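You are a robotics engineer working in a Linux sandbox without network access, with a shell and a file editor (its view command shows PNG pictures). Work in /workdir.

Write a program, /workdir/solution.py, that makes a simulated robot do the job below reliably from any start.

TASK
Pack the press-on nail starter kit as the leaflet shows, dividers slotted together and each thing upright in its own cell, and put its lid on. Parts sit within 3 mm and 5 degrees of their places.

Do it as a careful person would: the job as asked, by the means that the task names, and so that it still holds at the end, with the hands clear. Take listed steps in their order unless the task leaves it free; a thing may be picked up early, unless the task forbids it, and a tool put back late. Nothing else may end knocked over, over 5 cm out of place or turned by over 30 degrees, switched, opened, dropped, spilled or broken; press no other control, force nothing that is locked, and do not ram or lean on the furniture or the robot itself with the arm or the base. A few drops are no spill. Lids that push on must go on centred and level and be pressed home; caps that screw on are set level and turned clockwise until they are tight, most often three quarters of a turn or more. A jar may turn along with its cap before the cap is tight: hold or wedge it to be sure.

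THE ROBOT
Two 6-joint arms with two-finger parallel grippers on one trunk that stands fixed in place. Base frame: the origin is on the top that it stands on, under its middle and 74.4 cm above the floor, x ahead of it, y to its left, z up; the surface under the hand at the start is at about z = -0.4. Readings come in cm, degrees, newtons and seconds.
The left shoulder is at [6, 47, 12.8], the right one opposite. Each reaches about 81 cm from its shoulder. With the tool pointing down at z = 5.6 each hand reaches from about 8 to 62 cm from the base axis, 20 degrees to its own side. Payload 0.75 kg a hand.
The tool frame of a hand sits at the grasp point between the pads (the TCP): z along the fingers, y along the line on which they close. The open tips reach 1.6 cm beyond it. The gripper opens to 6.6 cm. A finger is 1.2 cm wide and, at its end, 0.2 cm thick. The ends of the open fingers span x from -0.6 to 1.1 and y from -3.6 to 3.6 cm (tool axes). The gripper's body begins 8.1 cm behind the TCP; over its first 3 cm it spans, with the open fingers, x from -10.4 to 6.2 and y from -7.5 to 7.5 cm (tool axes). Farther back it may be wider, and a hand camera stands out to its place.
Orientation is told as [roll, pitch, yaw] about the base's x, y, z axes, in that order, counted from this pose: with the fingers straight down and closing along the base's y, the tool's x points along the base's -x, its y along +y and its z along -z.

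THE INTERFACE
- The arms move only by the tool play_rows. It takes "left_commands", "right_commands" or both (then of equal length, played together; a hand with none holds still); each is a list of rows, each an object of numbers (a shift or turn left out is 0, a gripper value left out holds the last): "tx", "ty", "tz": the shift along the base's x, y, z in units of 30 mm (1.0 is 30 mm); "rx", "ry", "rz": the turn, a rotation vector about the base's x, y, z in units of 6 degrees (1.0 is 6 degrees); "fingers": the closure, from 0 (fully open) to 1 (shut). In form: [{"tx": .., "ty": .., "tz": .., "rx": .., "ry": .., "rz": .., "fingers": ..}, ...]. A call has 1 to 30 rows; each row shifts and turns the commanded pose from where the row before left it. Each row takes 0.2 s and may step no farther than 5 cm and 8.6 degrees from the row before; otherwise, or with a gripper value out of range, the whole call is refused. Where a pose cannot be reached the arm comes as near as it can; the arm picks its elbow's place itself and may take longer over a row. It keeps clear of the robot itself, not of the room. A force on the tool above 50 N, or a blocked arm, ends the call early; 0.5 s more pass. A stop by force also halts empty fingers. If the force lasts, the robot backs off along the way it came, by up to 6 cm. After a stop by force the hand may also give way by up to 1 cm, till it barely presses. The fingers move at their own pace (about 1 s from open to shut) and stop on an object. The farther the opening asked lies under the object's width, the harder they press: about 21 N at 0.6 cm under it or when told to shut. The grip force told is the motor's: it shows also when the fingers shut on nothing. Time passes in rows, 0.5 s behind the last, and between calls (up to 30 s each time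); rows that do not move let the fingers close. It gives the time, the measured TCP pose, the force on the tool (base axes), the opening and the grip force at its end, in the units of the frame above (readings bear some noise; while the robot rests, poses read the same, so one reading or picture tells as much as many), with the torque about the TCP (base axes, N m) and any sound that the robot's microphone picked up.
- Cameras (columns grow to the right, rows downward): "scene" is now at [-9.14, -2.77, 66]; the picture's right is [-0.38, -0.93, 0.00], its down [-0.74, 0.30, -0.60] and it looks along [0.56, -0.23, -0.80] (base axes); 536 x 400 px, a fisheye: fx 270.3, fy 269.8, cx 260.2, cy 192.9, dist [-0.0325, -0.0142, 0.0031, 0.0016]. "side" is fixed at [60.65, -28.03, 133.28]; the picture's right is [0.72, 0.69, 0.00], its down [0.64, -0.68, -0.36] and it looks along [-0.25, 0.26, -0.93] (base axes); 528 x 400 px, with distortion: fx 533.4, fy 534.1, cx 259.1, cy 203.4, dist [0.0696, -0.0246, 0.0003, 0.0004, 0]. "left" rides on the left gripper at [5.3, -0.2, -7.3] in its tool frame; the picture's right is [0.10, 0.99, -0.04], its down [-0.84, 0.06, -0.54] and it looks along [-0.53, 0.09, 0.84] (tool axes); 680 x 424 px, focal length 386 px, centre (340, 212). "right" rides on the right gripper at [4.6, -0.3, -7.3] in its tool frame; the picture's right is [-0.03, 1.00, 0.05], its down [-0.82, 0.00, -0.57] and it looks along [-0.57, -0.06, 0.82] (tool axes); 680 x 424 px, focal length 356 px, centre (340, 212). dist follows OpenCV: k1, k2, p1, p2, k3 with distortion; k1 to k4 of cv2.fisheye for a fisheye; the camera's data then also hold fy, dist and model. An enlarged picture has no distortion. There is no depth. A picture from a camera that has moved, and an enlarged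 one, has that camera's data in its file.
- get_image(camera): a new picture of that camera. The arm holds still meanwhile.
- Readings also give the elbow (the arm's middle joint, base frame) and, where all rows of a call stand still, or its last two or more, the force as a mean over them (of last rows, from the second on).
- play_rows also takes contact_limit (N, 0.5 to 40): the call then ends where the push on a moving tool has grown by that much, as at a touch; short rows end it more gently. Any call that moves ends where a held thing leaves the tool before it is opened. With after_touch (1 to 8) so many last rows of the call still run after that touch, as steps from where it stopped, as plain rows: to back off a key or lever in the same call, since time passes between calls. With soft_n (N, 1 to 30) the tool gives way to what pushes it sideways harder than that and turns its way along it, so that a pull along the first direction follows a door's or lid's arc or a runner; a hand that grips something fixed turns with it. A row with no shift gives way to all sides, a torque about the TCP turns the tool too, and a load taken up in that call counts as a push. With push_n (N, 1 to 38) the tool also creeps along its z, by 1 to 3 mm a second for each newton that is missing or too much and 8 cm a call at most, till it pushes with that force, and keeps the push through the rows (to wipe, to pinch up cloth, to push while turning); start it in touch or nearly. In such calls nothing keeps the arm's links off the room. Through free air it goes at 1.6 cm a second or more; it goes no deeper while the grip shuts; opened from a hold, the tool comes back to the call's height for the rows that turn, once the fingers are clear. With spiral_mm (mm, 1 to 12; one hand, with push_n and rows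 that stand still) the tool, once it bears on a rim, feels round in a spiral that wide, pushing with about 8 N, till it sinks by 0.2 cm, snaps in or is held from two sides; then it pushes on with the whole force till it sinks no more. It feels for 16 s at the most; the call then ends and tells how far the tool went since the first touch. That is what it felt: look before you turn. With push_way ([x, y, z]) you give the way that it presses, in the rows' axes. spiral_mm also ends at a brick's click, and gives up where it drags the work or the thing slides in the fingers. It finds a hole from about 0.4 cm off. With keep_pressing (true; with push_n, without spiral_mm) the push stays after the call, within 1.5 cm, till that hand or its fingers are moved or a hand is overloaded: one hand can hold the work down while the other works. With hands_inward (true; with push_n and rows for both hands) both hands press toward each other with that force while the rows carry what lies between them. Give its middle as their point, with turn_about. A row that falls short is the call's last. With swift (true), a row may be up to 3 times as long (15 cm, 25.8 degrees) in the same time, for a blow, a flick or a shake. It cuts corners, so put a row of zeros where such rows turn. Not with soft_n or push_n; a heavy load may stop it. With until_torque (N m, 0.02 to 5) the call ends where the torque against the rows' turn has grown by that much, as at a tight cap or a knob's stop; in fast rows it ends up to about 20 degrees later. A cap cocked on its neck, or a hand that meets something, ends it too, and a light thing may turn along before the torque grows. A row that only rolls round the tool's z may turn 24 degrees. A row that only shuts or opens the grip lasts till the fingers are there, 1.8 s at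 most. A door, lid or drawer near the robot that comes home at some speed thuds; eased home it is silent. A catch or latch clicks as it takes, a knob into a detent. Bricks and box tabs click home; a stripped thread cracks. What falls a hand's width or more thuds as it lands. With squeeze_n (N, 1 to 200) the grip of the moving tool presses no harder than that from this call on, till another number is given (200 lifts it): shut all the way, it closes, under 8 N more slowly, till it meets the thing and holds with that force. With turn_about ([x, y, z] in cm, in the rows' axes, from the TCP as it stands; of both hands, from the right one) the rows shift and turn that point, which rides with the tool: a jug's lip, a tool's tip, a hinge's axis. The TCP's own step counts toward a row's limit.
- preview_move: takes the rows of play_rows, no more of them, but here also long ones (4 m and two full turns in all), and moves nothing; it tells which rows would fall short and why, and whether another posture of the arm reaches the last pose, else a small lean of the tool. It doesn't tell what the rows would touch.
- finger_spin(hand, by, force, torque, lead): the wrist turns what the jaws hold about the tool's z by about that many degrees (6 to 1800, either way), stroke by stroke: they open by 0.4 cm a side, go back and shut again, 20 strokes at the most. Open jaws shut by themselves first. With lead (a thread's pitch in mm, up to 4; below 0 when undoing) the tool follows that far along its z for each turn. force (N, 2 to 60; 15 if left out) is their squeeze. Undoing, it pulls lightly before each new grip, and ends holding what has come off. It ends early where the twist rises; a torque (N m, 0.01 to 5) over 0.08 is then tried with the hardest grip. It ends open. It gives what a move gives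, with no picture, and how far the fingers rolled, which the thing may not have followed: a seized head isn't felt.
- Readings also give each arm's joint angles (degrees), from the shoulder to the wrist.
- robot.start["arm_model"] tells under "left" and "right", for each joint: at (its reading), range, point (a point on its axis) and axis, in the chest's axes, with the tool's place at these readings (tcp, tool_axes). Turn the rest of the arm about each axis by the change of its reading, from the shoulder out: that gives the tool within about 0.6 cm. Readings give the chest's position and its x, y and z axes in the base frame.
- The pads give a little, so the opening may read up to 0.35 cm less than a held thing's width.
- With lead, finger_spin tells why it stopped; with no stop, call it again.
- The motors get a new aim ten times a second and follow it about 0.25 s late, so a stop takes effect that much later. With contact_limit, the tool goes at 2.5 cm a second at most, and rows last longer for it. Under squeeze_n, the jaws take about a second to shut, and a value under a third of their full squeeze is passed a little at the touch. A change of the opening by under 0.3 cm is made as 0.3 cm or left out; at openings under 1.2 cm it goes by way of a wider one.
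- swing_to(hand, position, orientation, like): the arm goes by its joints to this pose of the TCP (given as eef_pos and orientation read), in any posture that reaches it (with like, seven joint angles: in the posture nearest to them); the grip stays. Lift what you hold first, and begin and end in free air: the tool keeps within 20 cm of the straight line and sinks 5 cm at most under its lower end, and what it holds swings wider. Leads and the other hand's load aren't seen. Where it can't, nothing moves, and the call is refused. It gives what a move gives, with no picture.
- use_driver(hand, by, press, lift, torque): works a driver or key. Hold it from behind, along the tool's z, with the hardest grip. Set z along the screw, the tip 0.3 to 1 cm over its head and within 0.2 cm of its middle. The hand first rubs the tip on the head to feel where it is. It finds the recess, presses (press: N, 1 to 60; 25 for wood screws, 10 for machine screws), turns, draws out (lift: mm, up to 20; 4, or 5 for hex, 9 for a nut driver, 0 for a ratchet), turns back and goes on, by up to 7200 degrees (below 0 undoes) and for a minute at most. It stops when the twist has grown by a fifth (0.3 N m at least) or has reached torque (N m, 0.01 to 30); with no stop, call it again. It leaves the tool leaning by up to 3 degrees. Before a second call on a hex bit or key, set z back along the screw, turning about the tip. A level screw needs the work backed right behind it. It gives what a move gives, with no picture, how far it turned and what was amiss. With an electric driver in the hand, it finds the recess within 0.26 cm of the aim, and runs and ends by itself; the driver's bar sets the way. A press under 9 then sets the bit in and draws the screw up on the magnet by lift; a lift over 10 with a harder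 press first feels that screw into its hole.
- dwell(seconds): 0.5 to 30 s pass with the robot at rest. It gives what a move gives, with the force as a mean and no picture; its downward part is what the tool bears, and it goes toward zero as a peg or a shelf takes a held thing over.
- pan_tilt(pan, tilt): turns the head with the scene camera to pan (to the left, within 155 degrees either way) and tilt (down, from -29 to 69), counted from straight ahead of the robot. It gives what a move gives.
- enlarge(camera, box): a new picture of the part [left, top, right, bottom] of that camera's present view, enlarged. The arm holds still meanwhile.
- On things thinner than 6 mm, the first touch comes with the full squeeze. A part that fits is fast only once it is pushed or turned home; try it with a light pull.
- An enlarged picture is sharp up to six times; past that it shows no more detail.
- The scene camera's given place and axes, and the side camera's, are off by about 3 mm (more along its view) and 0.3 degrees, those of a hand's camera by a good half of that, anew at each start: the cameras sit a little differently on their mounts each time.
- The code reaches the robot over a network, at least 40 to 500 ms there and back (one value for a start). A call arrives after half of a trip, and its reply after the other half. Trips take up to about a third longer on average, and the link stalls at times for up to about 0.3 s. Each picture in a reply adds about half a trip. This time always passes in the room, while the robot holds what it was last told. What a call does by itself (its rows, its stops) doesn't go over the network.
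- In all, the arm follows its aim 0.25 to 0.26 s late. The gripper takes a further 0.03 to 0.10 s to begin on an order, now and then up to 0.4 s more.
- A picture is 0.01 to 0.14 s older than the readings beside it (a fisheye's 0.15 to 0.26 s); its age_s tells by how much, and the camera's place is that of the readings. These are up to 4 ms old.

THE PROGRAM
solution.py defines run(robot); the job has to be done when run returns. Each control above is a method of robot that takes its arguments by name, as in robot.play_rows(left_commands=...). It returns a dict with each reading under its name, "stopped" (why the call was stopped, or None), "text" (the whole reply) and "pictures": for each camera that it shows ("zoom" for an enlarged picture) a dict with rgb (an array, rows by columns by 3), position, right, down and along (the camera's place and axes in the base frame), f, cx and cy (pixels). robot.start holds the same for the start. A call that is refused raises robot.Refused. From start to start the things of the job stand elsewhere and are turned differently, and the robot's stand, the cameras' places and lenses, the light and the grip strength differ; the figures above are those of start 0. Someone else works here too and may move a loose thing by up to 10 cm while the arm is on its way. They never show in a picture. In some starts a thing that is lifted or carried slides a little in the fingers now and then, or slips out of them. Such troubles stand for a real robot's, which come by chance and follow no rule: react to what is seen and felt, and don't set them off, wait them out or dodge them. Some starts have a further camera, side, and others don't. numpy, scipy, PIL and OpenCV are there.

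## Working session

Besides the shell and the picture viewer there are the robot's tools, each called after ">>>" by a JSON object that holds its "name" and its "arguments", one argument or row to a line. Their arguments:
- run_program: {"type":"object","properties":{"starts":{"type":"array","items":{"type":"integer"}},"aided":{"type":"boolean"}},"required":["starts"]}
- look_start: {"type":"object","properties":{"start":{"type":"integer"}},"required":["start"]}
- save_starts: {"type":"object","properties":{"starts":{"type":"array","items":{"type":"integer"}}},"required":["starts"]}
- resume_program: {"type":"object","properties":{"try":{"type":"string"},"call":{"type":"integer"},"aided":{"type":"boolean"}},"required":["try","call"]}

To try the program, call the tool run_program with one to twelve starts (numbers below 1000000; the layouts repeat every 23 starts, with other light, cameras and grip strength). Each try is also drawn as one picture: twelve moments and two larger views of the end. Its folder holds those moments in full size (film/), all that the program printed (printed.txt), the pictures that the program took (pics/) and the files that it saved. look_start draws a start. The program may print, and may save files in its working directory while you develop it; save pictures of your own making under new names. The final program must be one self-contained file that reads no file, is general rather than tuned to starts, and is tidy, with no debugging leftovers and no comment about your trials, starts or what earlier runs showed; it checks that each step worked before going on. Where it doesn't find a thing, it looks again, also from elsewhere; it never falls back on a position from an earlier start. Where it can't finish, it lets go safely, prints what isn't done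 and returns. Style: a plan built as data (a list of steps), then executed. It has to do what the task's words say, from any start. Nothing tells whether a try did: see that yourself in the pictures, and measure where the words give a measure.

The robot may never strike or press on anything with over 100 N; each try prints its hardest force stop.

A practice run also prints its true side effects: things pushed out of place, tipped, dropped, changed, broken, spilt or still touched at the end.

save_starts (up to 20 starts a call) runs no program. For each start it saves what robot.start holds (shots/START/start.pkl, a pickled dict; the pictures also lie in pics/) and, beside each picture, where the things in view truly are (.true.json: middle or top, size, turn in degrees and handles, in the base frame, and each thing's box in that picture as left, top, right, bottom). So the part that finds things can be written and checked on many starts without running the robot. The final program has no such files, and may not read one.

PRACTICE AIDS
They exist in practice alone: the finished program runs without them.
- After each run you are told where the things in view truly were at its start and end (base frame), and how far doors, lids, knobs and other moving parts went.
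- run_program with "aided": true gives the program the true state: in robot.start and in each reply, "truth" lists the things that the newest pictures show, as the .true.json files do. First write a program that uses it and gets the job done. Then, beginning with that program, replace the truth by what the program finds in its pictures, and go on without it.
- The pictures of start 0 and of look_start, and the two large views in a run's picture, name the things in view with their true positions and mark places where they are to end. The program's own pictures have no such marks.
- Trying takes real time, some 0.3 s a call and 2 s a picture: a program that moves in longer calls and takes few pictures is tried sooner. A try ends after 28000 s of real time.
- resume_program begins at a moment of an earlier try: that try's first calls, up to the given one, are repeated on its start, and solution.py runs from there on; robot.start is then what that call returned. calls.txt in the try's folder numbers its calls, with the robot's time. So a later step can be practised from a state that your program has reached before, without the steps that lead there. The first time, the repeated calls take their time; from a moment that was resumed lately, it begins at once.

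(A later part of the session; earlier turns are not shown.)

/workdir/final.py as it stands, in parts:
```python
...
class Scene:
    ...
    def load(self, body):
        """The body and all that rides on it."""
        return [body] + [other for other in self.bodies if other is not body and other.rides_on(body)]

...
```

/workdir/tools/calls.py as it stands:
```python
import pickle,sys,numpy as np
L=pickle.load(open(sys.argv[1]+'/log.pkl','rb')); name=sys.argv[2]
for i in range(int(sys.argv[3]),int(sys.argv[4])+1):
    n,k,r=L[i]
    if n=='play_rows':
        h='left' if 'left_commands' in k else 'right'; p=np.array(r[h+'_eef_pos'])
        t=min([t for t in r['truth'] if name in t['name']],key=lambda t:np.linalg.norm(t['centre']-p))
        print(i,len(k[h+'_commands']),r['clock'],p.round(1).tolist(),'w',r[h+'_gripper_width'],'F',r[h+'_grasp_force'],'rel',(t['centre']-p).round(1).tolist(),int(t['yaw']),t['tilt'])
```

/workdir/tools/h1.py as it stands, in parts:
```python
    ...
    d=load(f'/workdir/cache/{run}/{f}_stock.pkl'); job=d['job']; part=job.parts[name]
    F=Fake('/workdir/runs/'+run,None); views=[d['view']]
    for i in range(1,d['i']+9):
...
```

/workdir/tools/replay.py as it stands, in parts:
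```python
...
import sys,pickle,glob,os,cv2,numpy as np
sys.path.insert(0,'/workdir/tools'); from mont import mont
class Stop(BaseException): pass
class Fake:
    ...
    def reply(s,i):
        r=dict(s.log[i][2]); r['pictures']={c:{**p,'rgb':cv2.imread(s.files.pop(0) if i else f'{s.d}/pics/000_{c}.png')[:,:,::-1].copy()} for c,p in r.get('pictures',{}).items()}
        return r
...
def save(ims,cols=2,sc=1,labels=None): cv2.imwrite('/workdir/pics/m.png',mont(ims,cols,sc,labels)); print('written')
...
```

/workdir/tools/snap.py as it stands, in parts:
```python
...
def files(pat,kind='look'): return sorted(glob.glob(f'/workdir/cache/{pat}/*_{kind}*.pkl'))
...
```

>>> {"name": "run_program", "arguments": {
  "starts": [11,12,13,14,15,16,17,18,20,21],
  "aided": true
}}

```text
start 11: the program ran to its end; ended at 1272 s after 871 calls; force stops 0; side effects: none; picture: runs/017_start11/film.png
truly, at the start (base frame, cm): starter kit box middle [31.9, -3.1, 2.7], turned -79.0 degrees; long divider middle [15.3, 15.1, 1.6], turned 104.0 degrees; short divider middle [21.0, 13.1, 1.6], turned 104.0 degrees; upper tier middle [44.9, -27.5, 1.7], turned 102.0 degrees; short divider middle [22.1, 23.9, 1.6], turned -76.0 degrees; short divider middle [23.1, 14.7, 1.6], turned 117.0 degrees; bow lid middle [33.9, -29.4, 2.0], turned 102.0 degrees; mini glue bottle middle [37.2, 13.2, 2.7], turned -76.0 degrees; mini oil bottle middle [35.0, 17.9, 2.7], turned -18.0 degrees; mini buffer block middle [29.3, 22.6, 2.7], turned -173.0 degrees; mini lotion bottle middle [33.0, 30.4, 2.7], turned -76.0 degrees; base coat bottle middle [47.8, 26.3, 2.2], turned 140.0 degrees; top coat bottle middle [26.9, 29.0, 2.7], turned -76.0 degrees; mini remover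 bottle middle [34.9, 24.5, 2.7], turned -38.0 degrees; glitter vial middle [30.9, 13.8, 2.7], turned 131.0 degrees; nail case middle [22.2, -13.7, 1.1], turned 114.0 degrees
truly, at the end (base frame, cm): starter kit box middle [32.0, -3.2, 2.7], turned -80.0 degrees; long divider middle [32.0, -3.2, 1.5], turned 100.0 degrees; short divider middle [31.9, -3.2, 1.5], turned -170.0 degrees; upper tier middle [32.0, -3.2, 6.7], turned 100.0 degrees; short divider middle [32.6, -7.5, 1.5], turned -170.0 degrees; short divider middle [31.3, 1.0, 1.5], turned -171.0 degrees; bow lid middle [32.0, -3.2, 8.3], turned 100.0 degrees; mini glue bottle middle [33.1, 3.4, 2.5], turned -63.0 degrees; mini oil bottle middle [30.7, 22.0, 1.5], turned -172.0 degrees; mini buffer block middle [34.3, -5.0, 2.5], turned -171.0 degrees; mini lotion bottle middle [35.3, -9.1, 2.5], turned 83.0 degrees; base coat bottle middle [28.9, 2.7, 2.5], turned 73.0 degrees; top coat bottle middle [29.4, -1.4, 2.5], turned -68.0 degrees; mini remover bottle middle [30.2, -5.6, 2.5], turned 23.0 degrees; glitter vial middle [31.0, -9.8, 2.5], turned -159.0 degrees; nail case middle [31.3, 0.9, 6.9], turned -80.0 degrees
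wall 1796 cpu 253

start 12: the program ran to its end; ended at 1120 s after 817 calls; force stops 0; side effects: none; picture: runs/017_start12/film.png
truly, at the start (base frame, cm): starter kit box middle [34.3, 2.7, 2.6], turned -62.0 degrees; long divider middle [19.0, 24.7, 1.6], turned 101.0 degrees; short divider middle [24.4, 22.6, 1.6], turned -103.0 degrees; upper tier middle [46.4, -23.7, 1.5], turned 104.0 degrees; short divider middle [26.5, 33.3, 1.6], turned -79.0 degrees; short divider middle [27.6, 22.6, 1.6], turned 56.0 degrees; bow lid middle [35.1, -25.6, 1.9], turned 104.0 degrees; mini glue bottle middle [41.3, 21.6, 2.7], turned -79.0 degrees; mini oil bottle middle [52.1, 35.1, 2.1], turned -88.0 degrees; mini buffer block middle [37.3, 25.9, 2.7], turned -91.0 degrees; mini lotion bottle middle [37.9, 39.5, 2.7], turned -79.0 degrees; base coat bottle middle [34.2, 21.2, 2.7], turned -56.0 degrees; top coat bottle middle [31.6, 38.3, 2.7], turned -79.0 degrees; mini remover bottle middle [39.1, 33.5, 2.7], turned -79.0 degrees; glitter vial middle [32.6, 28.0, 2.7], turned 112.0 degrees; nail case middle [22.6, -2.4, 1.0], turned -88.0 degrees
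truly, at the end (base frame, cm): starter kit box middle [34.8, 2.4, 2.6], turned -58.0 degrees; long divider middle [34.8, 2.4, 1.4], turned -58.0 degrees; short divider middle [32.5, 6.1, 1.4], turned -148.0 degrees; upper tier middle [34.8, 2.4, 6.7], turned 122.0 degrees; short divider middle [37.2, -1.3, 1.4], turned 33.0 degrees; bow lid middle [34.8, 2.4, 8.4], turned 122.0 degrees; mini glue bottle middle [33.2, 9.2, 2.5], turned -49.0 degrees; mini oil bottle middle [35.5, 5.4, 2.5], turned -131.0 degrees; mini buffer block middle [45.0, -1.7, 0.8], turned -138.0 degrees; mini lotion bottle middle [40.1, -2.0, 2.5], turned -108.0 degrees; base coat bottle middle [29.5, 6.7, 2.5], turned 156.0 degrees; top coat bottle middle [31.9, 3.1, 2.5], turned -62.0 degrees; mini remover bottle middle [34.2, -0.7, 2.5], turned 38.0 degrees; nail case middle [32.6, 6.0, 6.9], turned -59.0 degrees; nail case middle [37.2, -1.3, 6.9], turned -59.0 degrees; kit goods tray middle [29.8, 28.7, 0.2], turned -79.0 degrees
wall 1685 cpu 188

start 13: the program ran to its end; ended at 2071 s after 1204 calls; force stops 0; side effects: none; picture: runs/017_start13/film.png
truly, at the start (base frame, cm): starter kit box middle [38.7, 1.1, 2.8], turned -93.0 degrees; long divider middle [28.7, 25.3, 1.7], turned 81.0 degrees; short divider middle [32.6, 20.2, 1.7], turned 81.0 degrees; upper tier middle [25.7, -25.5, 1.7], turned -89.0 degrees; short divider middle [39.1, 31.2, 1.7], turned -99.0 degrees; short divider middle [37.2, 19.4, 1.7], turned 81.0 degrees; bow lid middle [40.5, -25.3, 2.1], turned -94.0 degrees; mini glue bottle middle [49.6, 14.3, 2.9], turned -99.0 degrees; mini oil bottle middle [42.2, 26.8, 2.9], turned -107.0 degrees; mini buffer block middle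 [42.0, 15.7, 2.9], turned -70.0 degrees; mini lotion bottle middle [52.6, 33.2, 2.9], turned -99.0 degrees; base coat bottle middle [45.1, 21.7, 2.9], turned 122.0 degrees; top coat bottle middle [45.9, 34.2, 2.9], turned -99.0 degrees; mini remover bottle middle [63.6, 24.0, 2.3], turned -71.0 degrees; glitter vial middle [49.3, 18.9, 2.9], turned -77.0 degrees; nail case middle [25.1, 6.5, 1.1], turned -101.0 degrees
truly, at the end (base frame, cm): starter kit box middle [43.8, 0.4, 2.8], turned -94.0 degrees; long divider middle [43.9, 0.4, 1.5], turned 86.0 degrees; upper tier middle [43.8, 0.5, 7.1], turned -94.0 degrees; short divider middle [44.1, 4.9, 1.5], turned 176.0 degrees; short divider middle [43.9, 0.4, 1.5], turned -4.0 degrees; bow lid middle [43.8, 0.5, 8.8], turned -94.0 degrees; mini glue bottle middle [46.5, 7.0, 2.7], turned -88.0 degrees; mini oil bottle middle [46.2, 2.6, 2.7], turned -141.0 degrees; mini buffer block middle [46.0, -2.0, 2.7], turned -95.0 degrees; mini lotion bottle middle [45.7, -6.6, 2.7], turned -164.0 degrees; base coat bottle middle [42.2, 7.4, 2.7], turned 158.0 degrees; top coat bottle middle [41.7, 2.8, 2.7], turned -118.0 degrees; mini remover bottle middle [41.5, -1.8, 2.7], turned 25.0 degrees; glitter vial middle [41.1, -6.3, 2.7], turned 173.0 degrees; nail case middle [34.9, 4.0, 0.5], turned -91.0 degrees; nail case middle [43.5, -4.0, 7.3], turned -94.0 degrees
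wall 2693 cpu 373

start 14: the program ran to its end; ended at 355 s after 211 calls; force stops 0; side effects: none; picture: runs/017_start14/film.png
truly, at the start (base frame, cm): starter kit box middle [31.1, -1.2, 2.3], turned -108.0 degrees; long divider middle [19.7, 23.1, 1.3], turned 89.0 degrees; short divider middle [23.2, 19.4, 1.3], turned 87.0 degrees; upper tier middle [37.1, -24.1, 1.3], turned 84.0 degrees; short divider middle [29.0, 30.2, 1.3], turned -91.0 degrees; short divider middle [28.3, 19.2, 1.3], turned -129.0 degrees; bow lid middle [24.1, -25.0, 1.7], turned 89.0 degrees; mini glue bottle middle [41.3, 15.3, 2.4], turned -91.0 degrees; mini oil bottle middle [35.0, 27.8, 2.4], turned -91.0 degrees; mini buffer block middle [35.6, 17.1, 2.4], turned 89.0 degrees; mini lotion bottle middle [56.4, 25.1, 1.8], turned -97.0 degrees; base coat bottle middle [42.2, 22.2, 2.4], turned 117.0 degrees; top coat bottle middle [35.2, 34.0, 2.4], turned -91.0 degrees; mini remover bottle middle [40.3, 26.5, 2.4], turned 78.0 degrees; glitter vial middle [35.6, 22.1, 2.4], turned 105.0 degrees; nail case middle [17.2, -4.8, 0.6], turned -88.0 degrees
truly, at the end (base frame, cm): starter kit box middle [31.8, -1.7, 2.3], turned -107.0 degrees; long divider middle [31.8, -1.7, 1.1], turned 73.0 degrees; short divider middle [31.8, -1.8, 1.1], turned -17.0 degrees; upper tier middle [37.1, -24.1, 1.3], turned 84.0 degrees; short divider middle [29.0, 30.2, 1.3], turned -91.0 degrees; short divider middle [30.5, -5.9, 1.1], turned 163.0 degrees; bow lid middle [24.1, -25.0, 1.7], turned 89.0 degrees; mini glue bottle middle [41.3, 15.3, 2.4], turned -91.0 degrees; mini oil bottle middle [35.0, 27.8, 2.4], turned -91.0 degrees; mini buffer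 block middle [35.6, 17.1, 2.4], turned 89.0 degrees; mini lotion bottle middle [56.4, 25.1, 1.8], turned -97.0 degrees; base coat bottle middle [42.2, 22.2, 2.4], turned 117.0 degrees; top coat bottle middle [35.2, 34.0, 2.4], turned -91.0 degrees; mini remover bottle middle [40.3, 26.5, 2.4], turned 78.0 degrees; glitter vial middle [35.6, 22.1, 2.4], turned 105.0 degrees; nail case middle [17.2, -4.8, 0.6], turned -88.0 degrees
CRASH Trouble('the short divider 3 is not where it was')
wall 524 cpu 44

start 15: the program ran to its end; ended at 1301 s after 890 calls; force stops 0; side effects: none; picture: runs/017_start15/film.png
truly, at the start (base frame, cm): starter kit box middle [33.9, -5.4, 3.0], turned -104.0 degrees; long divider middle [25.6, 21.2, 1.9], turned 79.0 degrees; short divider middle [30.3, 15.8, 1.9], turned 78.0 degrees; upper tier middle [23.2, -26.6, 1.9], turned 88.0 degrees; short divider middle [36.1, 26.7, 1.9], turned -101.0 degrees; short divider middle [35.1, 14.6, 1.9], turned 72.0 degrees; bow lid middle [35.8, -30.2, 2.3], turned -98.0 degrees; mini glue bottle middle [45.9, 9.6, 3.1], turned -101.0 degrees; mini oil bottle middle [41.8, 23.3, 3.1], turned -101.0 degrees; mini buffer block middle [39.4, 12.0, 3.1], turned -20.0 degrees; mini lotion bottle middle [49.5, 28.2, 3.1], turned -101.0 degrees; base coat bottle middle [48.3, 15.4, 3.1], turned 14.0 degrees; top coat bottle middle [43.0, 29.5, 3.1], turned -101.0 degrees; mini remover bottle middle [49.1, 22.1, 3.1], turned -74.0 degrees; glitter vial middle [39.3, 17.3, 3.1], turned -151.0 degrees; nail case middle [16.0, -5.8, 1.3], turned -97.0 degrees
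truly, at the end (base frame, cm): starter kit box middle [35.2, -6.1, 3.0], turned -104.0 degrees; long divider middle [35.3, -6.1, 1.7], turned 76.0 degrees; short divider middle [35.2, -6.1, 1.7], turned -14.0 degrees; upper tier middle [35.3, -6.0, 7.3], turned 76.0 degrees; short divider middle [34.2, -10.5, 1.7], turned 166.0 degrees; short divider middle [36.3, -1.7, 1.7], turned -14.0 degrees; bow lid middle [36.6, -26.2, 2.3], turned -4.0 degrees; mini glue bottle middle [39.1, -0.1, 2.9], turned -100.0 degrees; mini oil bottle middle [37.9, -4.5, 2.9], turned -145.0 degrees; mini buffer block middle [36.8, -8.9, 2.9], turned -14.0 degrees; mini lotion bottle middle [35.7, -13.2, 2.9], turned -176.0 degrees; base coat bottle middle [34.6, 1.0, 2.9], turned 0.0 degrees; top coat bottle middle [33.6, -3.3, 2.9], turned -119.0 degrees; mini remover bottle middle [32.5, -7.7, 2.9], turned -69.0 degrees; glitter vial middle [31.4, -12.1, 2.9], turned -117.0 degrees; nail case middle [36.4, -1.7, 7.5], turned -104.0 degrees
CRASH Trouble('no arm can bring the lid to its place')
wall 1751 cpu 166

start 16: the program ran to its end; ended at 2891 s after 1518 calls; force stops 0; side effects: none; picture: runs/017_start16/film.png
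truly, at the start (base frame, cm): starter kit box middle [38.0, -13.8, 3.2], turned -81.0 degrees; long divider middle [27.8, 12.6, 2.1], turned 82.0 degrees; short divider middle [31.4, 7.0, 2.1], turned 86.0 degrees; upper tier middle [44.3, -38.4, 2.1], turned 91.0 degrees; short divider middle [36.8, 18.1, 2.1], turned -94.0 degrees; short divider middle [35.7, 7.8, 2.1], turned -58.0 degrees; bow lid middle [30.0, -38.2, 2.4], turned 87.0 degrees; mini glue bottle middle [48.2, 2.7, 3.2], turned -94.0 degrees; mini oil bottle middle [58.0, 11.4, 2.6], turned -87.0 degrees; mini buffer block middle [43.1, 2.7, 3.2], turned -37.0 degrees; mini lotion bottle middle [49.6, 21.1, 3.2], turned -94.0 degrees; base coat bottle middle [38.9, 8.2, 3.2], turned -127.0 degrees; top coat bottle middle [43.1, 21.6, 3.2], turned -94.0 degrees; mini remover bottle middle [49.1, 14.9, 3.2], turned -94.0 degrees; glitter vial middle [47.8, 8.1, 3.2], turned -47.0 degrees; nail case middle [22.5, -18.9, 1.5], turned 88.0 degrees
truly, at the end (base frame, cm): starter kit box middle [38.3, -13.6, 3.2], turned -82.0 degrees; long divider middle [38.3, -13.6, 1.9], turned -82.0 degrees; short divider middle [38.9, -17.9, 1.9], turned 8.0 degrees; upper tier middle [38.3, -13.6, 7.3], turned 97.0 degrees; short divider middle [38.4, -13.5, 1.9], turned -172.0 degrees; short divider middle [37.8, -9.1, 1.9], turned 8.0 degrees; bow lid middle [30.0, -38.2, 2.4], turned 87.0 degrees; mini glue bottle middle [39.6, -6.7, 3.0], turned -87.0 degrees; mini oil bottle middle [40.2, -11.1, 3.0], turned -95.0 degrees; mini buffer block middle [40.6, -15.5, 3.0], turned 7.0 degrees; mini lotion bottle middle [41.5, -19.9, 3.0], turned -88.0 degrees; base coat bottle middle [35.2, -7.2, 3.0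], turned -58.0 degrees; top coat bottle middle [35.8, -11.7, 3.0], turned -42.0 degrees; mini remover bottle middle [36.5, -16.1, 3.0], turned 146.0 degrees; glitter vial middle [37.1, -20.4, 3.0], turned 39.0 degrees; nail case middle [37.8, -9.3, 7.5], turned -83.0 degrees
CRASH Trouble('the fingers did not get the lid')
wall 3339 cpu 407

start 17: the program ran to its end; ended at 2933 s after 1772 calls; force stops 0; side effects: none; picture: runs/017_start17/film.png
truly, at the start (base frame, cm): starter kit box middle [29.5, 1.0, 2.9], turned -81.0 degrees; long divider middle [16.4, 20.1, 1.8], turned 106.0 degrees; short divider middle [19.3, 17.7, 1.8], turned 104.0 degrees; upper tier middle [44.0, -23.7, 1.8], turned -82.0 degrees; short divider middle [22.4, 28.9, 1.8], turned -77.0 degrees; short divider middle [24.3, 17.1, 1.8], turned 145.0 degrees; bow lid middle [31.5, -25.8, 2.2], turned 103.0 degrees; mini glue bottle middle [37.9, 17.6, 2.9], turned -77.0 degrees; mini oil bottle middle [28.2, 27.6, 2.9], turned -70.0 degrees; mini buffer block middle [29.5, 17.7, 2.9], turned 118.0 degrees; mini lotion bottle middle [33.8, 35.5, 2.9], turned -77.0 degrees; base coat bottle middle [26.8, 22.2, 2.9], turned 35.0 degrees; top coat bottle middle [27.4, 34.1, 2.9], turned -77.0 degrees; mini remover bottle middle [45.9, 28.4, 2.3], turned 161.0 degrees; glitter vial middle [36.3, 29.1, 2.9], turned -48.0 degrees; nail case middle [21.5, -9.8, 1.2], turned 102.0 degrees
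truly, at the end (base frame, cm): starter kit box middle [22.6, -9.5, 2.9], turned -81.0 degrees; long divider middle [22.6, -9.5, 1.6], turned 99.0 degrees; short divider middle [21.8, -5.2, 1.6], turned -171.0 degrees; upper tier middle [22.5, -9.4, 7.0], turned -81.0 degrees; short divider middle [22.5, -9.5, 1.6], turned -171.0 degrees; short divider middle [23.2, -13.8, 1.6], turned -171.0 degrees; bow lid middle [22.5, -9.4, 8.7], turned 99.0 degrees; mini glue bottle middle [23.3, -3.3, 2.7], turned -64.0 degrees; mini oil bottle middle [23.9, -7.7, 2.7], turned -76.0 degrees; mini buffer block middle [25.2, -10.8, 2.7], turned 99.0 degrees; mini lotion bottle middle [21.3, -16.5, 2.5], turned 123.0 degrees; base coat bottle middle [18.9, -4.0, 2.7], turned -1.0 degrees; top coat bottle middle [20.1, -7.7, 2.7], turned -89.0 degrees; mini remover bottle middle [20.8, -12.0, 2.7], turned 111.0 degrees; glitter vial middle [18.9, 6.5, 1.1], turned 83.0 degrees; nail case middle [14.6, -12.3, 1.2], turned 97.0 degrees
wall 4259 cpu 661

start 18: the program ran to its end; ended at 1679 s after 994 calls; force stops 0; side effects: none; picture: runs/017_start18/film.png
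truly, at the start (base frame, cm): starter kit box middle [34.1, -5.0, 2.3], turned -90.0 degrees; long divider middle [17.9, 17.6, 1.2], turned -85.0 degrees; short divider middle [22.9, 13.5, 1.2], turned 95.0 degrees; upper tier middle [40.1, -30.1, 1.2], turned 93.0 degrees; short divider middle [26.6, 25.8, 1.2], turned -85.0 degrees; short divider middle [28.5, 14.8, 1.2], turned 100.0 degrees; bow lid middle [27.4, -30.7, 1.6], turned 92.0 degrees; mini glue bottle middle [40.9, 11.8, 2.4], turned -85.0 degrees; mini oil bottle middle [33.1, 24.0, 2.4], turned -85.0 degrees; mini buffer block middle [34.6, 17.6, 2.4], turned 161.0 degrees; mini lotion bottle middle [39.3, 30.9, 2.4], turned -85.0 degrees; base coat bottle middle [33.3, 10.4, 2.4], turned -160.0 degrees; top coat bottle middle [32.6, 30.4, 2.4], turned -85.0 degrees; mini remover bottle middle [51.9, 24.0, 1.8], turned -97.0 degrees; glitter vial middle [41.2, 21.0, 2.4], turned -118.0 degrees; nail case middle [18.3, -0.6, 0.5], turned 95.0 degrees
truly, at the end (base frame, cm): starter kit box middle [35.8, -5.3, 2.3], turned -91.0 degrees; long divider middle [35.8, -5.3, 1.0], turned -91.0 degrees; short divider middle [36.0, -0.7, 1.0], turned -1.0 degrees; upper tier middle [35.8, -5.3, 6.6], turned 89.0 degrees; short divider middle [35.7, -9.9, 1.0], turned 179.0 degrees; short divider middle [35.9, -5.2, 1.0], turned -1.0 degrees; bow lid middle [35.9, -5.2, 8.3], turned 89.0 degrees; mini glue bottle middle [38.2, 1.6, 2.2], turned -163.0 degrees; mini oil bottle middle [38.2, -3.0, 2.2], turned -118.0 degrees; mini buffer block middle [38.1, -7.6, 2.2], turned 179.0 degrees; mini lotion bottle middle [38.0, -12.2, 2.2], turned -161.0 degrees; base coat bottle middle [33.5, 1.9, 2.2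], turned -157.0 degrees; top coat bottle middle [33.7, -2.8, 2.2], turned -11.0 degrees; mini remover bottle middle [33.6, -7.6, 2.2], turned -84.0 degrees; glitter vial middle [33.4, -12.1, 2.2], turned -74.0 degrees; nail case middle [36.0, -0.7, 6.8], turned -91.0 degrees
wall 2175 cpu 237

start 20: the program ran to its end; ended at 1728 s after 954 calls; force stops 0; side effects: none; picture: runs/017_start20/film.png
truly, at the start (base frame, cm): starter kit box middle [30.6, 0.7, 3.0], turned -93.0 degrees; long divider middle [17.3, 22.9, 1.9], turned 99.0 degrees; short divider middle [21.8, 20.2, 1.9], turned 97.0 degrees; upper tier middle [38.9, -24.1, 1.9], turned 104.0 degrees; short divider middle [24.4, 32.2, 1.9], turned -85.0 degrees; short divider middle [25.5, 20.5, 1.9], turned 95.0 degrees; bow lid middle [26.0, -24.7, 2.3], turned 99.0 degrees; mini glue bottle middle [38.6, 18.7, 3.1], turned -85.0 degrees; mini oil bottle middle [48.5, 30.0, 2.5], turned 175.0 degrees; mini buffer block middle [29.8, 27.6, 3.1], turned -69.0 degrees; mini lotion bottle middle [36.8, 37.4, 3.1], turned -85.0 degrees; base coat bottle middle [31.1, 18.3, 3.1], turned 26.0 degrees; top coat bottle middle [30.2, 36.8, 3.1], turned -85.0 degrees; mini remover bottle middle [37.4, 31.1, 3.1], turned -85.0 degrees; glitter vial middle [39.6, 23.8, 3.1], turned -35.0 degrees; nail case middle [17.8, 5.5, 1.3], turned -83.0 degrees
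truly, at the end (base frame, cm): starter kit box middle [31.2, 0.3, 3.0], turned -94.0 degrees; long divider middle [31.3, 0.3, 1.7], turned 86.0 degrees; short divider middle [31.6, 4.7, 1.7], turned -4.0 degrees; upper tier middle [31.3, 0.3, 7.3], turned 86.0 degrees; short divider middle [31.0, -4.3, 1.7], turned 176.0 degrees; short divider middle [31.3, 0.3, 1.7], turned -4.0 degrees; bow lid middle [31.3, 0.2, 8.9], turned -94.0 degrees; mini glue bottle middle [33.9, 6.8, 2.9], turned -84.0 degrees; mini oil bottle middle [33.8, 2.3, 2.9], turned 116.0 degrees; mini buffer block middle [33.3, -2.1, 2.9], turned -94.0 degrees; mini lotion bottle middle [33.0, -6.6, 2.9], turned -148.0 degrees; base coat bottle middle [29.6, 7.1, 2.9], turned -23.0 degrees; top coat bottle middle [29.3, 2.7, 2.9], turned -89.0 degrees; mini remover bottle middle [28.9, -1.8, 2.9], turned 92.0 degrees; glitter vial middle [28.5, -6.3, 2.9], turned -55.0 degrees; nail case middle [31.7, 4.6, 7.5], turned -94.0 degrees
wall 2134 cpu 206

start 21: the program ran to its end; ended at 1192 s after 851 calls; force stops 0; side effects: none; picture: runs/017_start21/film.png
truly, at the start (base frame, cm): starter kit box middle [26.1, -1.8, 2.9], turned -102.0 degrees; long divider middle [13.5, 21.0, 1.8], turned 91.0 degrees; short divider middle [19.5, 16.2, 1.8], turned 88.0 degrees; upper tier middle [32.9, -24.6, 1.8], turned 91.0 degrees; short divider middle [22.6, 28.7, 1.8], turned -89.0 degrees; short divider middle [24.4, 16.9, 1.8], turned 89.0 degrees; bow lid middle [20.5, -26.8, 2.2], turned 91.0 degrees; mini glue bottle middle [36.0, 14.0, 3.0], turned -89.0 degrees; mini oil bottle middle [45.1, 24.4, 2.4], turned 114.0 degrees; mini buffer block middle [35.8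, 18.8, 3.0], turned 112.0 degrees; mini lotion bottle middle [35.5, 33.0, 3.0], turned -89.0 degrees; base coat bottle middle [28.6, 14.6, 3.0], turned -141.0 degrees; top coat bottle middle [28.8, 32.9, 3.0], turned -89.0 degrees; mini remover bottle middle [35.7, 26.7, 3.0], turned -89.0 degrees; glitter vial middle [29.3, 19.9, 3.0], turned -100.0 degrees; nail case middle [12.1, -7.8, 1.2], turned 92.0 degrees
truly, at the end (base frame, cm): starter kit box middle [26.4, -1.9, 2.9], turned -103.0 degrees; long divider middle [26.4, -1.9, 1.6], turned 77.0 degrees; short divider middle [25.4, -6.4, 1.6], turned -13.0 degrees; upper tier middle [26.4, -1.8, 7.2], turned 77.0 degrees; short divider middle [26.4, -1.9, 1.6], turned 167.0 degrees; short divider middle [27.4, 2.5, 1.6], turned -13.0 degrees; bow lid middle [26.5, -1.8, 8.9], turned -103.0 degrees; mini glue bottle middle [30.3, 4.3, 2.8], turned -117.0 degrees; mini oil bottle middle [29.0, 0.0, 2.8], turned 119.0 degrees; mini buffer block middle [28.1, -4.7, 2.8], turned 78.0 degrees; mini lotion bottle middle [27.1, -9.0, 2.8], turned -148.0 degrees; base coat bottle middle [25.7, 5.3, 2.8], turned 168.0 degrees; top coat bottle middle [24.8, 0.8, 2.8], turned -87.0 degrees; mini remover bottle middle [23.7, -3.6, 2.8], turned -101.0 degrees; glitter vial middle [22.6, -8.2, 2.8], turned -58.0 degrees; nail case middle [27.5, 2.5, 7.4], turned -103.0 degrees
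wall 1697 cpu 163
```

```bash
cd /workdir && cat > tools/ev.py <<'E'
"""events only: drops, hunts, troubles and the picks that follow"""
import sys,re
for d in sys.argv[1:]:
    d,_,rng=d.partition(':'); lo,hi=map(int,(rng or '0-9999').split('-'))
    out=[]; cur=None; seen=0
    for l in open(d+'/trace.txt'):
        n,_,t=l.rstrip().partition(' '); t=t.strip(); w=t.split()
        if not lo<=int(n)<=hi: continue
        if w[0]=='STEP':
            if t!=cur: out.append([f'{n} {t[5:8]}{t[-1] if t[-1].isdigit() else ""}']); cur=t
        elif not out: out.append([n])
        if w[0]=='pick': out[-1].append(f'{w[1][0].upper()}{w[4]}'+(f'c{float(w[2]):.0f}' if float(w[2])>7 else ''))
        elif w[0]=='HUNT':
            v=[float(x) for x in re.findall(r'-?\d+\.?\d*',t[9:])]
            out[-1].append(f'<{n} H {w[1]} p{v[1]:.0f} t{v[5]:.0f}'+(f'/{v[9]:.0f} e{10*sum((a-b)**2 for a,b in zip(v[2:5],v[6:9]))**.5:.0f}' if len(v)>6 else '')+'>')
        elif w[0]=='DROP': out[-1].append(f'<{n} DROP>')
        elif w[0]=='STOPPED': out[-1].append(f'<{n} SLIP>' if 'left the tool' in t else f'<{n} {t[:90]}>')
        elif w[0] in('TROUBLE','CRASH') and 'dropped' not in t and 'arm stopped' not in t: out[-1].append(f"<{n} {t[8 if w[0]=='TROUBLE' else 0:200].replace('the ','')}>")
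    print('==',d)
    for o in out:
        if len(o)>2: print(' ',' '.join(o)[:330])
E
python3 tools/ev.py runs/017_*
```

```text
== runs/017_start11
  120 sho2 L0 R0
  232 glu L0 <242 DROP> <264 H glu p46 t0/0 e5> L0 L0
  321 oil L12 <333 DROP> <355 H oil p43 t90/91 e4> <355 no arm can bring oil to its place> <366 no arm can bring oil to its place> <376 no arm can bring oil to its place> <386 no arm can bring oil to its place> <386 CRASH skip oil>
  420 lot L24 <432 DROP> <454 H lot p35 t104/91 e5> L60c23 R0
  653 upp R0 <666 DROP> <688 H upp p6 t48/28 e5> <695 H upp p44 t29/28 e6> R20
  763 blu R0 <773 DROP> <796 H blu p54 t0/0 e153> R0
== runs/017_start12
  115 sho2 L0 R24
  234 glu L0 <237 glue is not where it was> L0
  307 buf L12 <319 DROP> <341 H buf p59 t90/90 e4> <341 no arm can bring buffer block to its place> <352 no arm can bring buffer block to its place> <362 no arm can bring buffer block to its place> <372 no arm can bring buffer block to its place> <372 CRASH skip buffer block>
  404 bas L12 <416 DROP> <438 H bas p49 t85/84 e4> L50c10 L12
  522 rem L12 <534 DROP> <556 H rem p43 t92/92 e3> L40c8
  623 upp R12 <634 DROP> <656 H upp p64 t0/0 e5> R12
== runs/017_start13
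  44 lon L0 <57 box is not where it was> R12
  160 sho2 L0c11 R12
  262 glu L24 L24
  356 buf L0 R34 R34
  472 bas L12 <484 DROP> <506 H bas p13 t17/46 e10> <515 H bas p26 t40/46 e8> L50c9 L12
  604 rem L34 <616 DROP> <638 H rem p38 t91/92 e9> L60c15 R24
  700 gli L0 R0
  764 upp R34 <778 DROP> <800 H upp p60 t0/0 e4> R34
  839 red L12 <852 DROP> <874 H red p3 t83/180 e8> <883 H red p15 t180/180 e6> <890 H red p16 t179/180 e6> <899 H red p16 t179/180 e6> <908 H red p16 t180/180 e6> <908 red case is not in sight> <926 H red p17 t179/180 e6> <926 no arm can bring red case to its place> <944 H red p18 t179/180 e6> <944 no arm can bring red case to its
  962 blu R12 <1014 H red p12 t179/180 e6> <1023 H red p15 t179/180 e6> <1030 H red p14 t0/180 e6> <1039 H red p17 t180/180 e6> <1048 H red p17 t180/180 e6>
  1048 lid R24 <1061 DROP> <1083 H lid p63 t6/6 e6> <1092 H red p7 t72/180 e18> <1101 H red p11 t166/180 e7> <1108 H red p16 t179/180 e6> <1117 H red p17 t179/180 e6> <1126 H red p17 t180/180 e6> R30 <1170 H red p8 t108/180 e19> <1179 H red p10 t163/180 e7> <1186 H red p8 t74/180 e19> <1195 H red p12 t68/180 e21> <1204 H red p11 t
== runs/017_start14
  152 sho3 L0 <155 short divider 3 is not where it was> L0 <169 short divider 3 is not where it was> L0 <183 short divider 3 is not where it was> L0 <197 short divider 3 is not where it was> L0 <211 short divider 3 is not where it was> <211 CRASH>
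== runs/017_start15
  115 sho2 L0 R0
  281 buf L0 R0
  394 top L12 <402 fingers did not get top coat> <422 H top p57 t0/0 e4> L12 <434 DROP> <456 H top p56 t0/0 e5> L12
  484 rem L34 <493 DROP> <515 H rem p45 t0/0 e6> L34
  545 gli L0 <554 DROP> <576 H gli p60 t0/0 e4> L0 R12
  680 red R12 <692 DROP> <714 H red p49 t0/0 e4> R12
  744 blu R0 <758 DROP> <780 H blu p49 t0/0 e74> R0
  818 lid R0 <830 DROP> <852 H lid p12 t167/180 e14> <859 H lid p43 t180/180 e5> <859 no arm can bring lid to its place> <870 no arm can bring lid to its place> <880 no arm can bring lid to its place> <890 no arm can bring lid to its place> <890 CRASH>
== runs/017_start16
  84 sho1 L0c9 R0
  175 sho3 L0c9 <205 short divider 3 is not where it was> R0
  326 buf R24 <340 DROP> <362 H buf p43 t49/131 e6> R20 <365 hand camera does not show buffer block> R20 <379 hand camera does not show buffer block> R20 <393 hand camera does not show buffer block> R20
  437 lot L0 R0
  493 bas R34 <509 DROP> <531 H bas p10 t10/0 e9> <538 H bas p12 t28/0 e8> <547 H bas p22 t89/0 e95> <547 no arm can bring base coat to its place> <558 no arm can bring base coat to its place> <568 no arm can bring base coat to its place> <578 no arm can bring base coat to its place> <578 CRASH skip base coat>
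  608 rem L12 <623 DROP> <645 H rem p37 t92/92 e5> L50c9 R0
  706 gli L12 <716 DROP> <738 H gli p62 t0/0 e6> L12 R12
  850 red R0 <867 DROP> <889 H red p43 t6/6 e6> R0
  922 blu R0 <935 DROP> <957 H blu p6 t104/0 e129> <964 H blu p15 t116/0 e120> <973 H blu p18 t180/0 e136> <982 H bas p4 t97/0 e307> <990 H bas p1 t0/0 e525> <998 H bas p3 t116/0 e112> <1008 H bas p7 t137/0 e369> <1018 H bas p11 t14/0 e357> <1018 no arm can bring blue case to its place> <1037 H bas p3 t92/0 e286> <1046 H bas p6 t7
  1269 lid R0 <1301 fingers did not get lid> <1324 H lid p76 t0/0 e5> R0 <1356 fingers did not get lid> <1379 H lid p64 t0/0 e6> R0 <1411 fingers did not get lid> <1435 H lid p78 t0/0 e5> R0 <1465 fingers did not get lid> <1486 H lid p76 t0/0 e5> R0 <1518 fingers did not get lid> <1518 CRASH>
== runs/017_start17
  256 buf L12 <268 DROP> <290 H buf p45 t0/0 e5> R12
  322 lot L24 <335 DROP> <357 H lot p19 t19/164 e26> R0 <365 fingers did not get lotion> <385 H lot p18 t23/164 e27> R0 <388 lotion is not where it was> R0 <407 fingers did not get lotion> <427 H lot p19 t17/164 e26> R0 <435 fingers did not get lotion> <435 CRASH skip buffer block> <435 lotion is not in sight> <455 H lot p19 t19/1
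  591 rem L12 <603 DROP> <627 H rem p41 t33/32 e5> R0
  657 gli L24 <775 glitter does not go in> <897 glitter does not go in> R12 <988 box is not where it was> <1015 glitter does not go in> <1040 glitter is not where it was> <1058 H gli p43 t91/91 e4> R60c14 R12 <1120 hand camera does not show box> <1147 glitter does not go in> <1171 glitter is not where it was> <1189 H gli p50 t113/
  1259 gli <1259 no arm can bring glitter to its place> <1270 no arm can bring glitter to its place> <1280 no arm can bring glitter to its place> <1290 no arm can bring glitter to its place> <1300 no arm can bring glitter to its place> <1300 CRASH skip oil> <1300 no arm can bring glitter to its place> <1310 no arm can bring glitte
  1391 red <1391 no arm can bring red case to its place> <1401 no arm can bring red case to its place> <1411 no arm can bring red case to its place> <1421 no arm can bring red case to its place> <1431 no arm can bring red case to its place> <1431 CRASH skip red case>
  1431 blu R12 <1443 DROP> <1465 H blu p16 t175/0 e132> <1473 H blu p9 t101/0 e127> <1480 H blu p15 t175/0 e132> <1489 H blu p16 t175/0 e132> <1498 H blu p16 t176/0 e132> <1505 H gli p49 t91/91 e5> <1505 blue case is not in sight> <1524 H blu p18 t175/0 e133> <1524 no arm can bring blue case to its place> <1543 H blu p18 t175/0 e1
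  1562 lid R0 <1577 DROP> <1600 H lid p9 t127/0 e16> <1607 H lid p69 t0/0 e5> <1614 H blu p7 t66/0 e136> <1622 H blu p6 t74/0 e130> <1630 H blu p4 t77/0 e136> <1638 H blu p16 t175/0 e133> <1647 H blu p7 t91/0 e128> R0 <1663 box is not where it was> <1685 H blu p7 t103/0 e126> <1695 H blu p11 t89/0 e122> <1705 H blu p34 t175/0 e132
== runs/017_start18
  89 sho1 L0 R0
  163 sho2 L0 R0
  280 glu L12 <292 DROP> <314 H glu p43 t0/0 e8> L12
  344 oil L24 <357 DROP> <379 H oil p43 t0/0 e8> L24
  413 buf L0 R0
  498 bas L12 <513 DROP> <535 H bas p13 t22/0 e14> <543 H bas p13 t88/0 e509> <554 H bas p10 t97/0 e501> <562 H bas p10 t77/0 e470> <570 H bas p10 t96/0 e468> <570 base coat is not in sight> <590 H bas p9 t99/0 e466> <597 H bas p8 t65/0 e470> <607 H bas p14 t43/0 e470> <614 H bas p12 t101/0 e506> <622 H bas p19 t109/0 e510> <622 n
  704 gli L0 R12
  807 red L12 <819 DROP> <841 H red p48 t8/9 e9> <841 no arm can bring red case to its place> R30c10
  925 lid R0 <938 DROP> <960 H lid p76 t0/2 e8> R0
== runs/017_start20
  198 glu L0 <210 DROP> <232 H glu p16 t0/0 e6> <241 H glu p20 t0/0 e6> L0 <244 glue is not where it was> <263 H glu p11 t28/0 e20> <272 H glu p17 t0/0 e4> L0 <276 glue is not where it was> <295 H glu p13 t25/0 e15> <304 H glu p17 t0/0 e5> L0 <308 glue is not where it was> <327 H glu p11 t11/0 e8> <336 H glu p18 t0/0 e5> L0 <339 g
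  339 oil L0 <351 DROP> <374 H glu p8 t147/0 e59> <383 H glu p15 t15/0 e9> <390 H glu p23 t0/0 e6> <397 H oil p43 t0/0 e6> L0
  491 bas L12 <503 DROP> <526 H glu p18 t146/0 e17> <533 H bas p64 t0/0 e6> L12
  590 rem L12 <602 DROP> <625 H glu p14 t0/0 e5> <634 H glu p18 t0/0 e6> <641 H rem p37 t91/92 e7> L40c8
  671 gli L24 <718 H glu p13 t5/0 e6> <727 H glu p18 t26/0 e13>
  763 red L0 <772 DROP> <794 H red p52 t0/0 e6> L0
  872 lid R12 <889 DROP> <911 H lid p70 t0/0 e6> L12
== runs/017_start21
  193 glu L0 <205 DROP> <227 H glu p14 t150/84 e16> <236 H glu p43 t84/84 e3> L60c10 L0
  291 oil L12 <301 DROP> <323 H oil p62 t0/0 e4> L12
  413 bas L12 <422 DROP> <444 H bas p65 t0/0 e3> L12
  531 gli L24 <540 DROP> <562 H gli p57 t0/0 e3> L24
  602 upp R0 <614 DROP> <636 H upp p69 t0/0 e2> R0
  701 blu R0 <715 DROP> <737 H blu p50 t0/0 e90> R0
  778 lid R0 <791 DROP> <813 H lid p74 t30/30 e2> R10
```

```bash
cd /workdir; awk '$1>=150 && $1<=170' runs/017_start14/trace.txt | cut -c1-200; awk '$1>=1269 && $1<=1302' runs/017_start16/trace.txt | cut -c1-200; python3 tools/calls.py runs/017_start16 lid 1270 1301 | awk 'NR<6 || NR%4==0' | cut -c1-120; python3 - <<'E'
import pickle
L=pickle.load(open('/workdir/runs/017_start16/log.pkl','rb'))
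print(L[1290][2]['text'][:900])
E
cat > tools/pic.py <<'E'
"""pic.py scale cols run:call,call run:call ... -> raw pictures"""
import sys,cv2; sys.path.insert(0,'/workdir/tools')
from replay import *
ims=[]; lab=[]
for a in sys.argv[3:]:
    d,c=a.split(':'); F=Fake('/workdir/runs/'+d,None); idx=[i for i in range(1,len(F.log)) for _ in F.log[i][2].get('pictures',{})]
    for i in c.split(','): ims.append(cv2.imread(F.files[idx.index(int(i))])); lab.append(d+':'+i)
save(ims,int(sys.argv[2]),float(sys.argv[1]),lab)
E
python3 tools/pic.py .7 2 017_start14:154,155 017_start16:1271,1272
```

```text
152  look  box 74/80 p62 sho 69/62 rel[0 0 0|0 0 0]T[0 0 1|0] col[13, 38]
152 STEP short divider 3
152 pick left 0.23 tilt 0 (29 24 yaw 90 bend 109) (31 3 yaw -17 bend 60)
155 TROUBLE the short divider 3 is not where it was
155  look  sho  p6 
166 STOCK missing [] moved [] sho[0 0 0|1 0 0]p0 sho[0 0 0|0 0 0]p0 sho[-107 209 2|0 0 -72]p20
166 STEP short divider 3
166 pick left 0.23 tilt 0 (29 24 yaw 91 bend 109) (31 3 yaw -17 bend 60)
169 TROUBLE the short divider 3 is not where it was
169  look  sho  p6 
1269 HUNT bas 16 p17 [13.9, -42.1, 0.5] tilt 99 true [35.2, -7.2, 3.0] 0
1269 STOCK missing [] moved [('base coat', [13.9, -42.1, 0.5], -0.2)]
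1269 STEP lid
1269 pick right 0.19 tilt 0 (30 -39 yaw -93 bend 126) (38 -14 yaw -83 bend 71)
1273  look  lid 82/81 p68  col[55, 78]
1286   align 12 [-88 45 -36|0 2 -93]
1299   align 13 [-88 45 -36|0 2 -93]
1301   grip 0.00
1301 TROUBLE the fingers did not get the lid
1270 30 2458.2 [34.0, -47.7, 16.1] w 6.57 F 0.1 rel [-4.0, 9.5, -13.7] 87 0
1271 3 2459.5 [33.9, -47.5, 13.8] w 6.57 F 0.0 rel [-3.9, 9.3, -11.4] 87 0
1274 1 2462.6 [33.9, -47.4, 13.7] w 2.41 F 0.0 rel [-3.9, 9.2, -11.3] 87 0
1275 30 2469.4 [35.7, -51.2, 13.0] w 2.41 F 0.1 rel [-5.7, 13.0, -10.6] 87 0
1276 13 2472.8 [34.1, -47.4, 10.0] w 2.41 F 0.0 rel [-4.1, 9.2, -7.6] 87 0
1279 1 2475.8 [34.0, -47.4, 10.6] w 2.41 F 0.0 rel [-4.0, 9.2, -8.2] 87 0
1283 1 2479.7 [34.0, -47.4, 10.6] w 2.41 F 0.1 rel [-4.0, 9.2, -8.2] 87 0
1287 30 2489.5 [36.9, -53.3, 12.0] w 2.41 F 0.0 rel [-6.9, 15.1, -9.6] 87 0
1291 1 2499.9 [34.1, -47.4, 8.4] w 2.41 F 0.0 rel [-4.1, 9.2, -5.9] 87 0
1295 1 2503.9 [34.1, -47.4, 8.4] w 2.41 F 0.0 rel [-4.1, 9.2, -5.9] 87 0
1299 1 2507.8 [34.1, -47.4, 8.3] w 2.41 F 0.1 rel [-4.1, 9.2, -5.9] 87 0
clock: 2498.9
left_eef_pos: [28.87, 48.5, 30.04]
left_orientation: [-3.3, 2.1, 21.9]
left_wrist_force: [2.8, -0.5, 2.3]
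left_ft_torque: [0.09, -0.02, -0.01]
left_gripper_width: 6.6
left_grasp_force: 0.1
left_joint angles: [-7.0, -22.2, 0.0, 98.5, 3.9, 104.9, 15.9]
left_elbow: [0.2, 46.29, 42.8]
right_eef_pos: [34.05, -47.34, 8.28]
right_orientation: [3.6, 0.0, -7.2]
right_wrist_force: [3.2, 0.1, -1.7]
right_ft_torque: [-0.06, -0.06, 0.0]
right_gripper_width: 2.41
right_grasp_force: 0.1
right_joint angles: [-3.3, -7.4, 0.0, 127.7, 4.2, 59.6, 1.8]
right_elbow: [8.0, -47.1, 43.28]
right joints allow a turn about the tool's z of: [170.0, -170.0]
chest position: [0.0, 0.0, 12.8]
chest axes: [[1.0, 0.0, 0.0], [0.0, 1.0, 0.0], [0.0, 0.0, 1.0]]
head pan, tilt: [-0.1, 55.0]Traceback (most recent call last):
  File "/workdir/tools/pic.py", line 7, in <module>
    for i in c.split(','): ims.append(cv2.imread(F.files[idx.index(int(i))])); lab.append(d+':'+i)
                                                         ~~~~~~~~~^^^^^^^^
ValueError: 1271 is not in list
```

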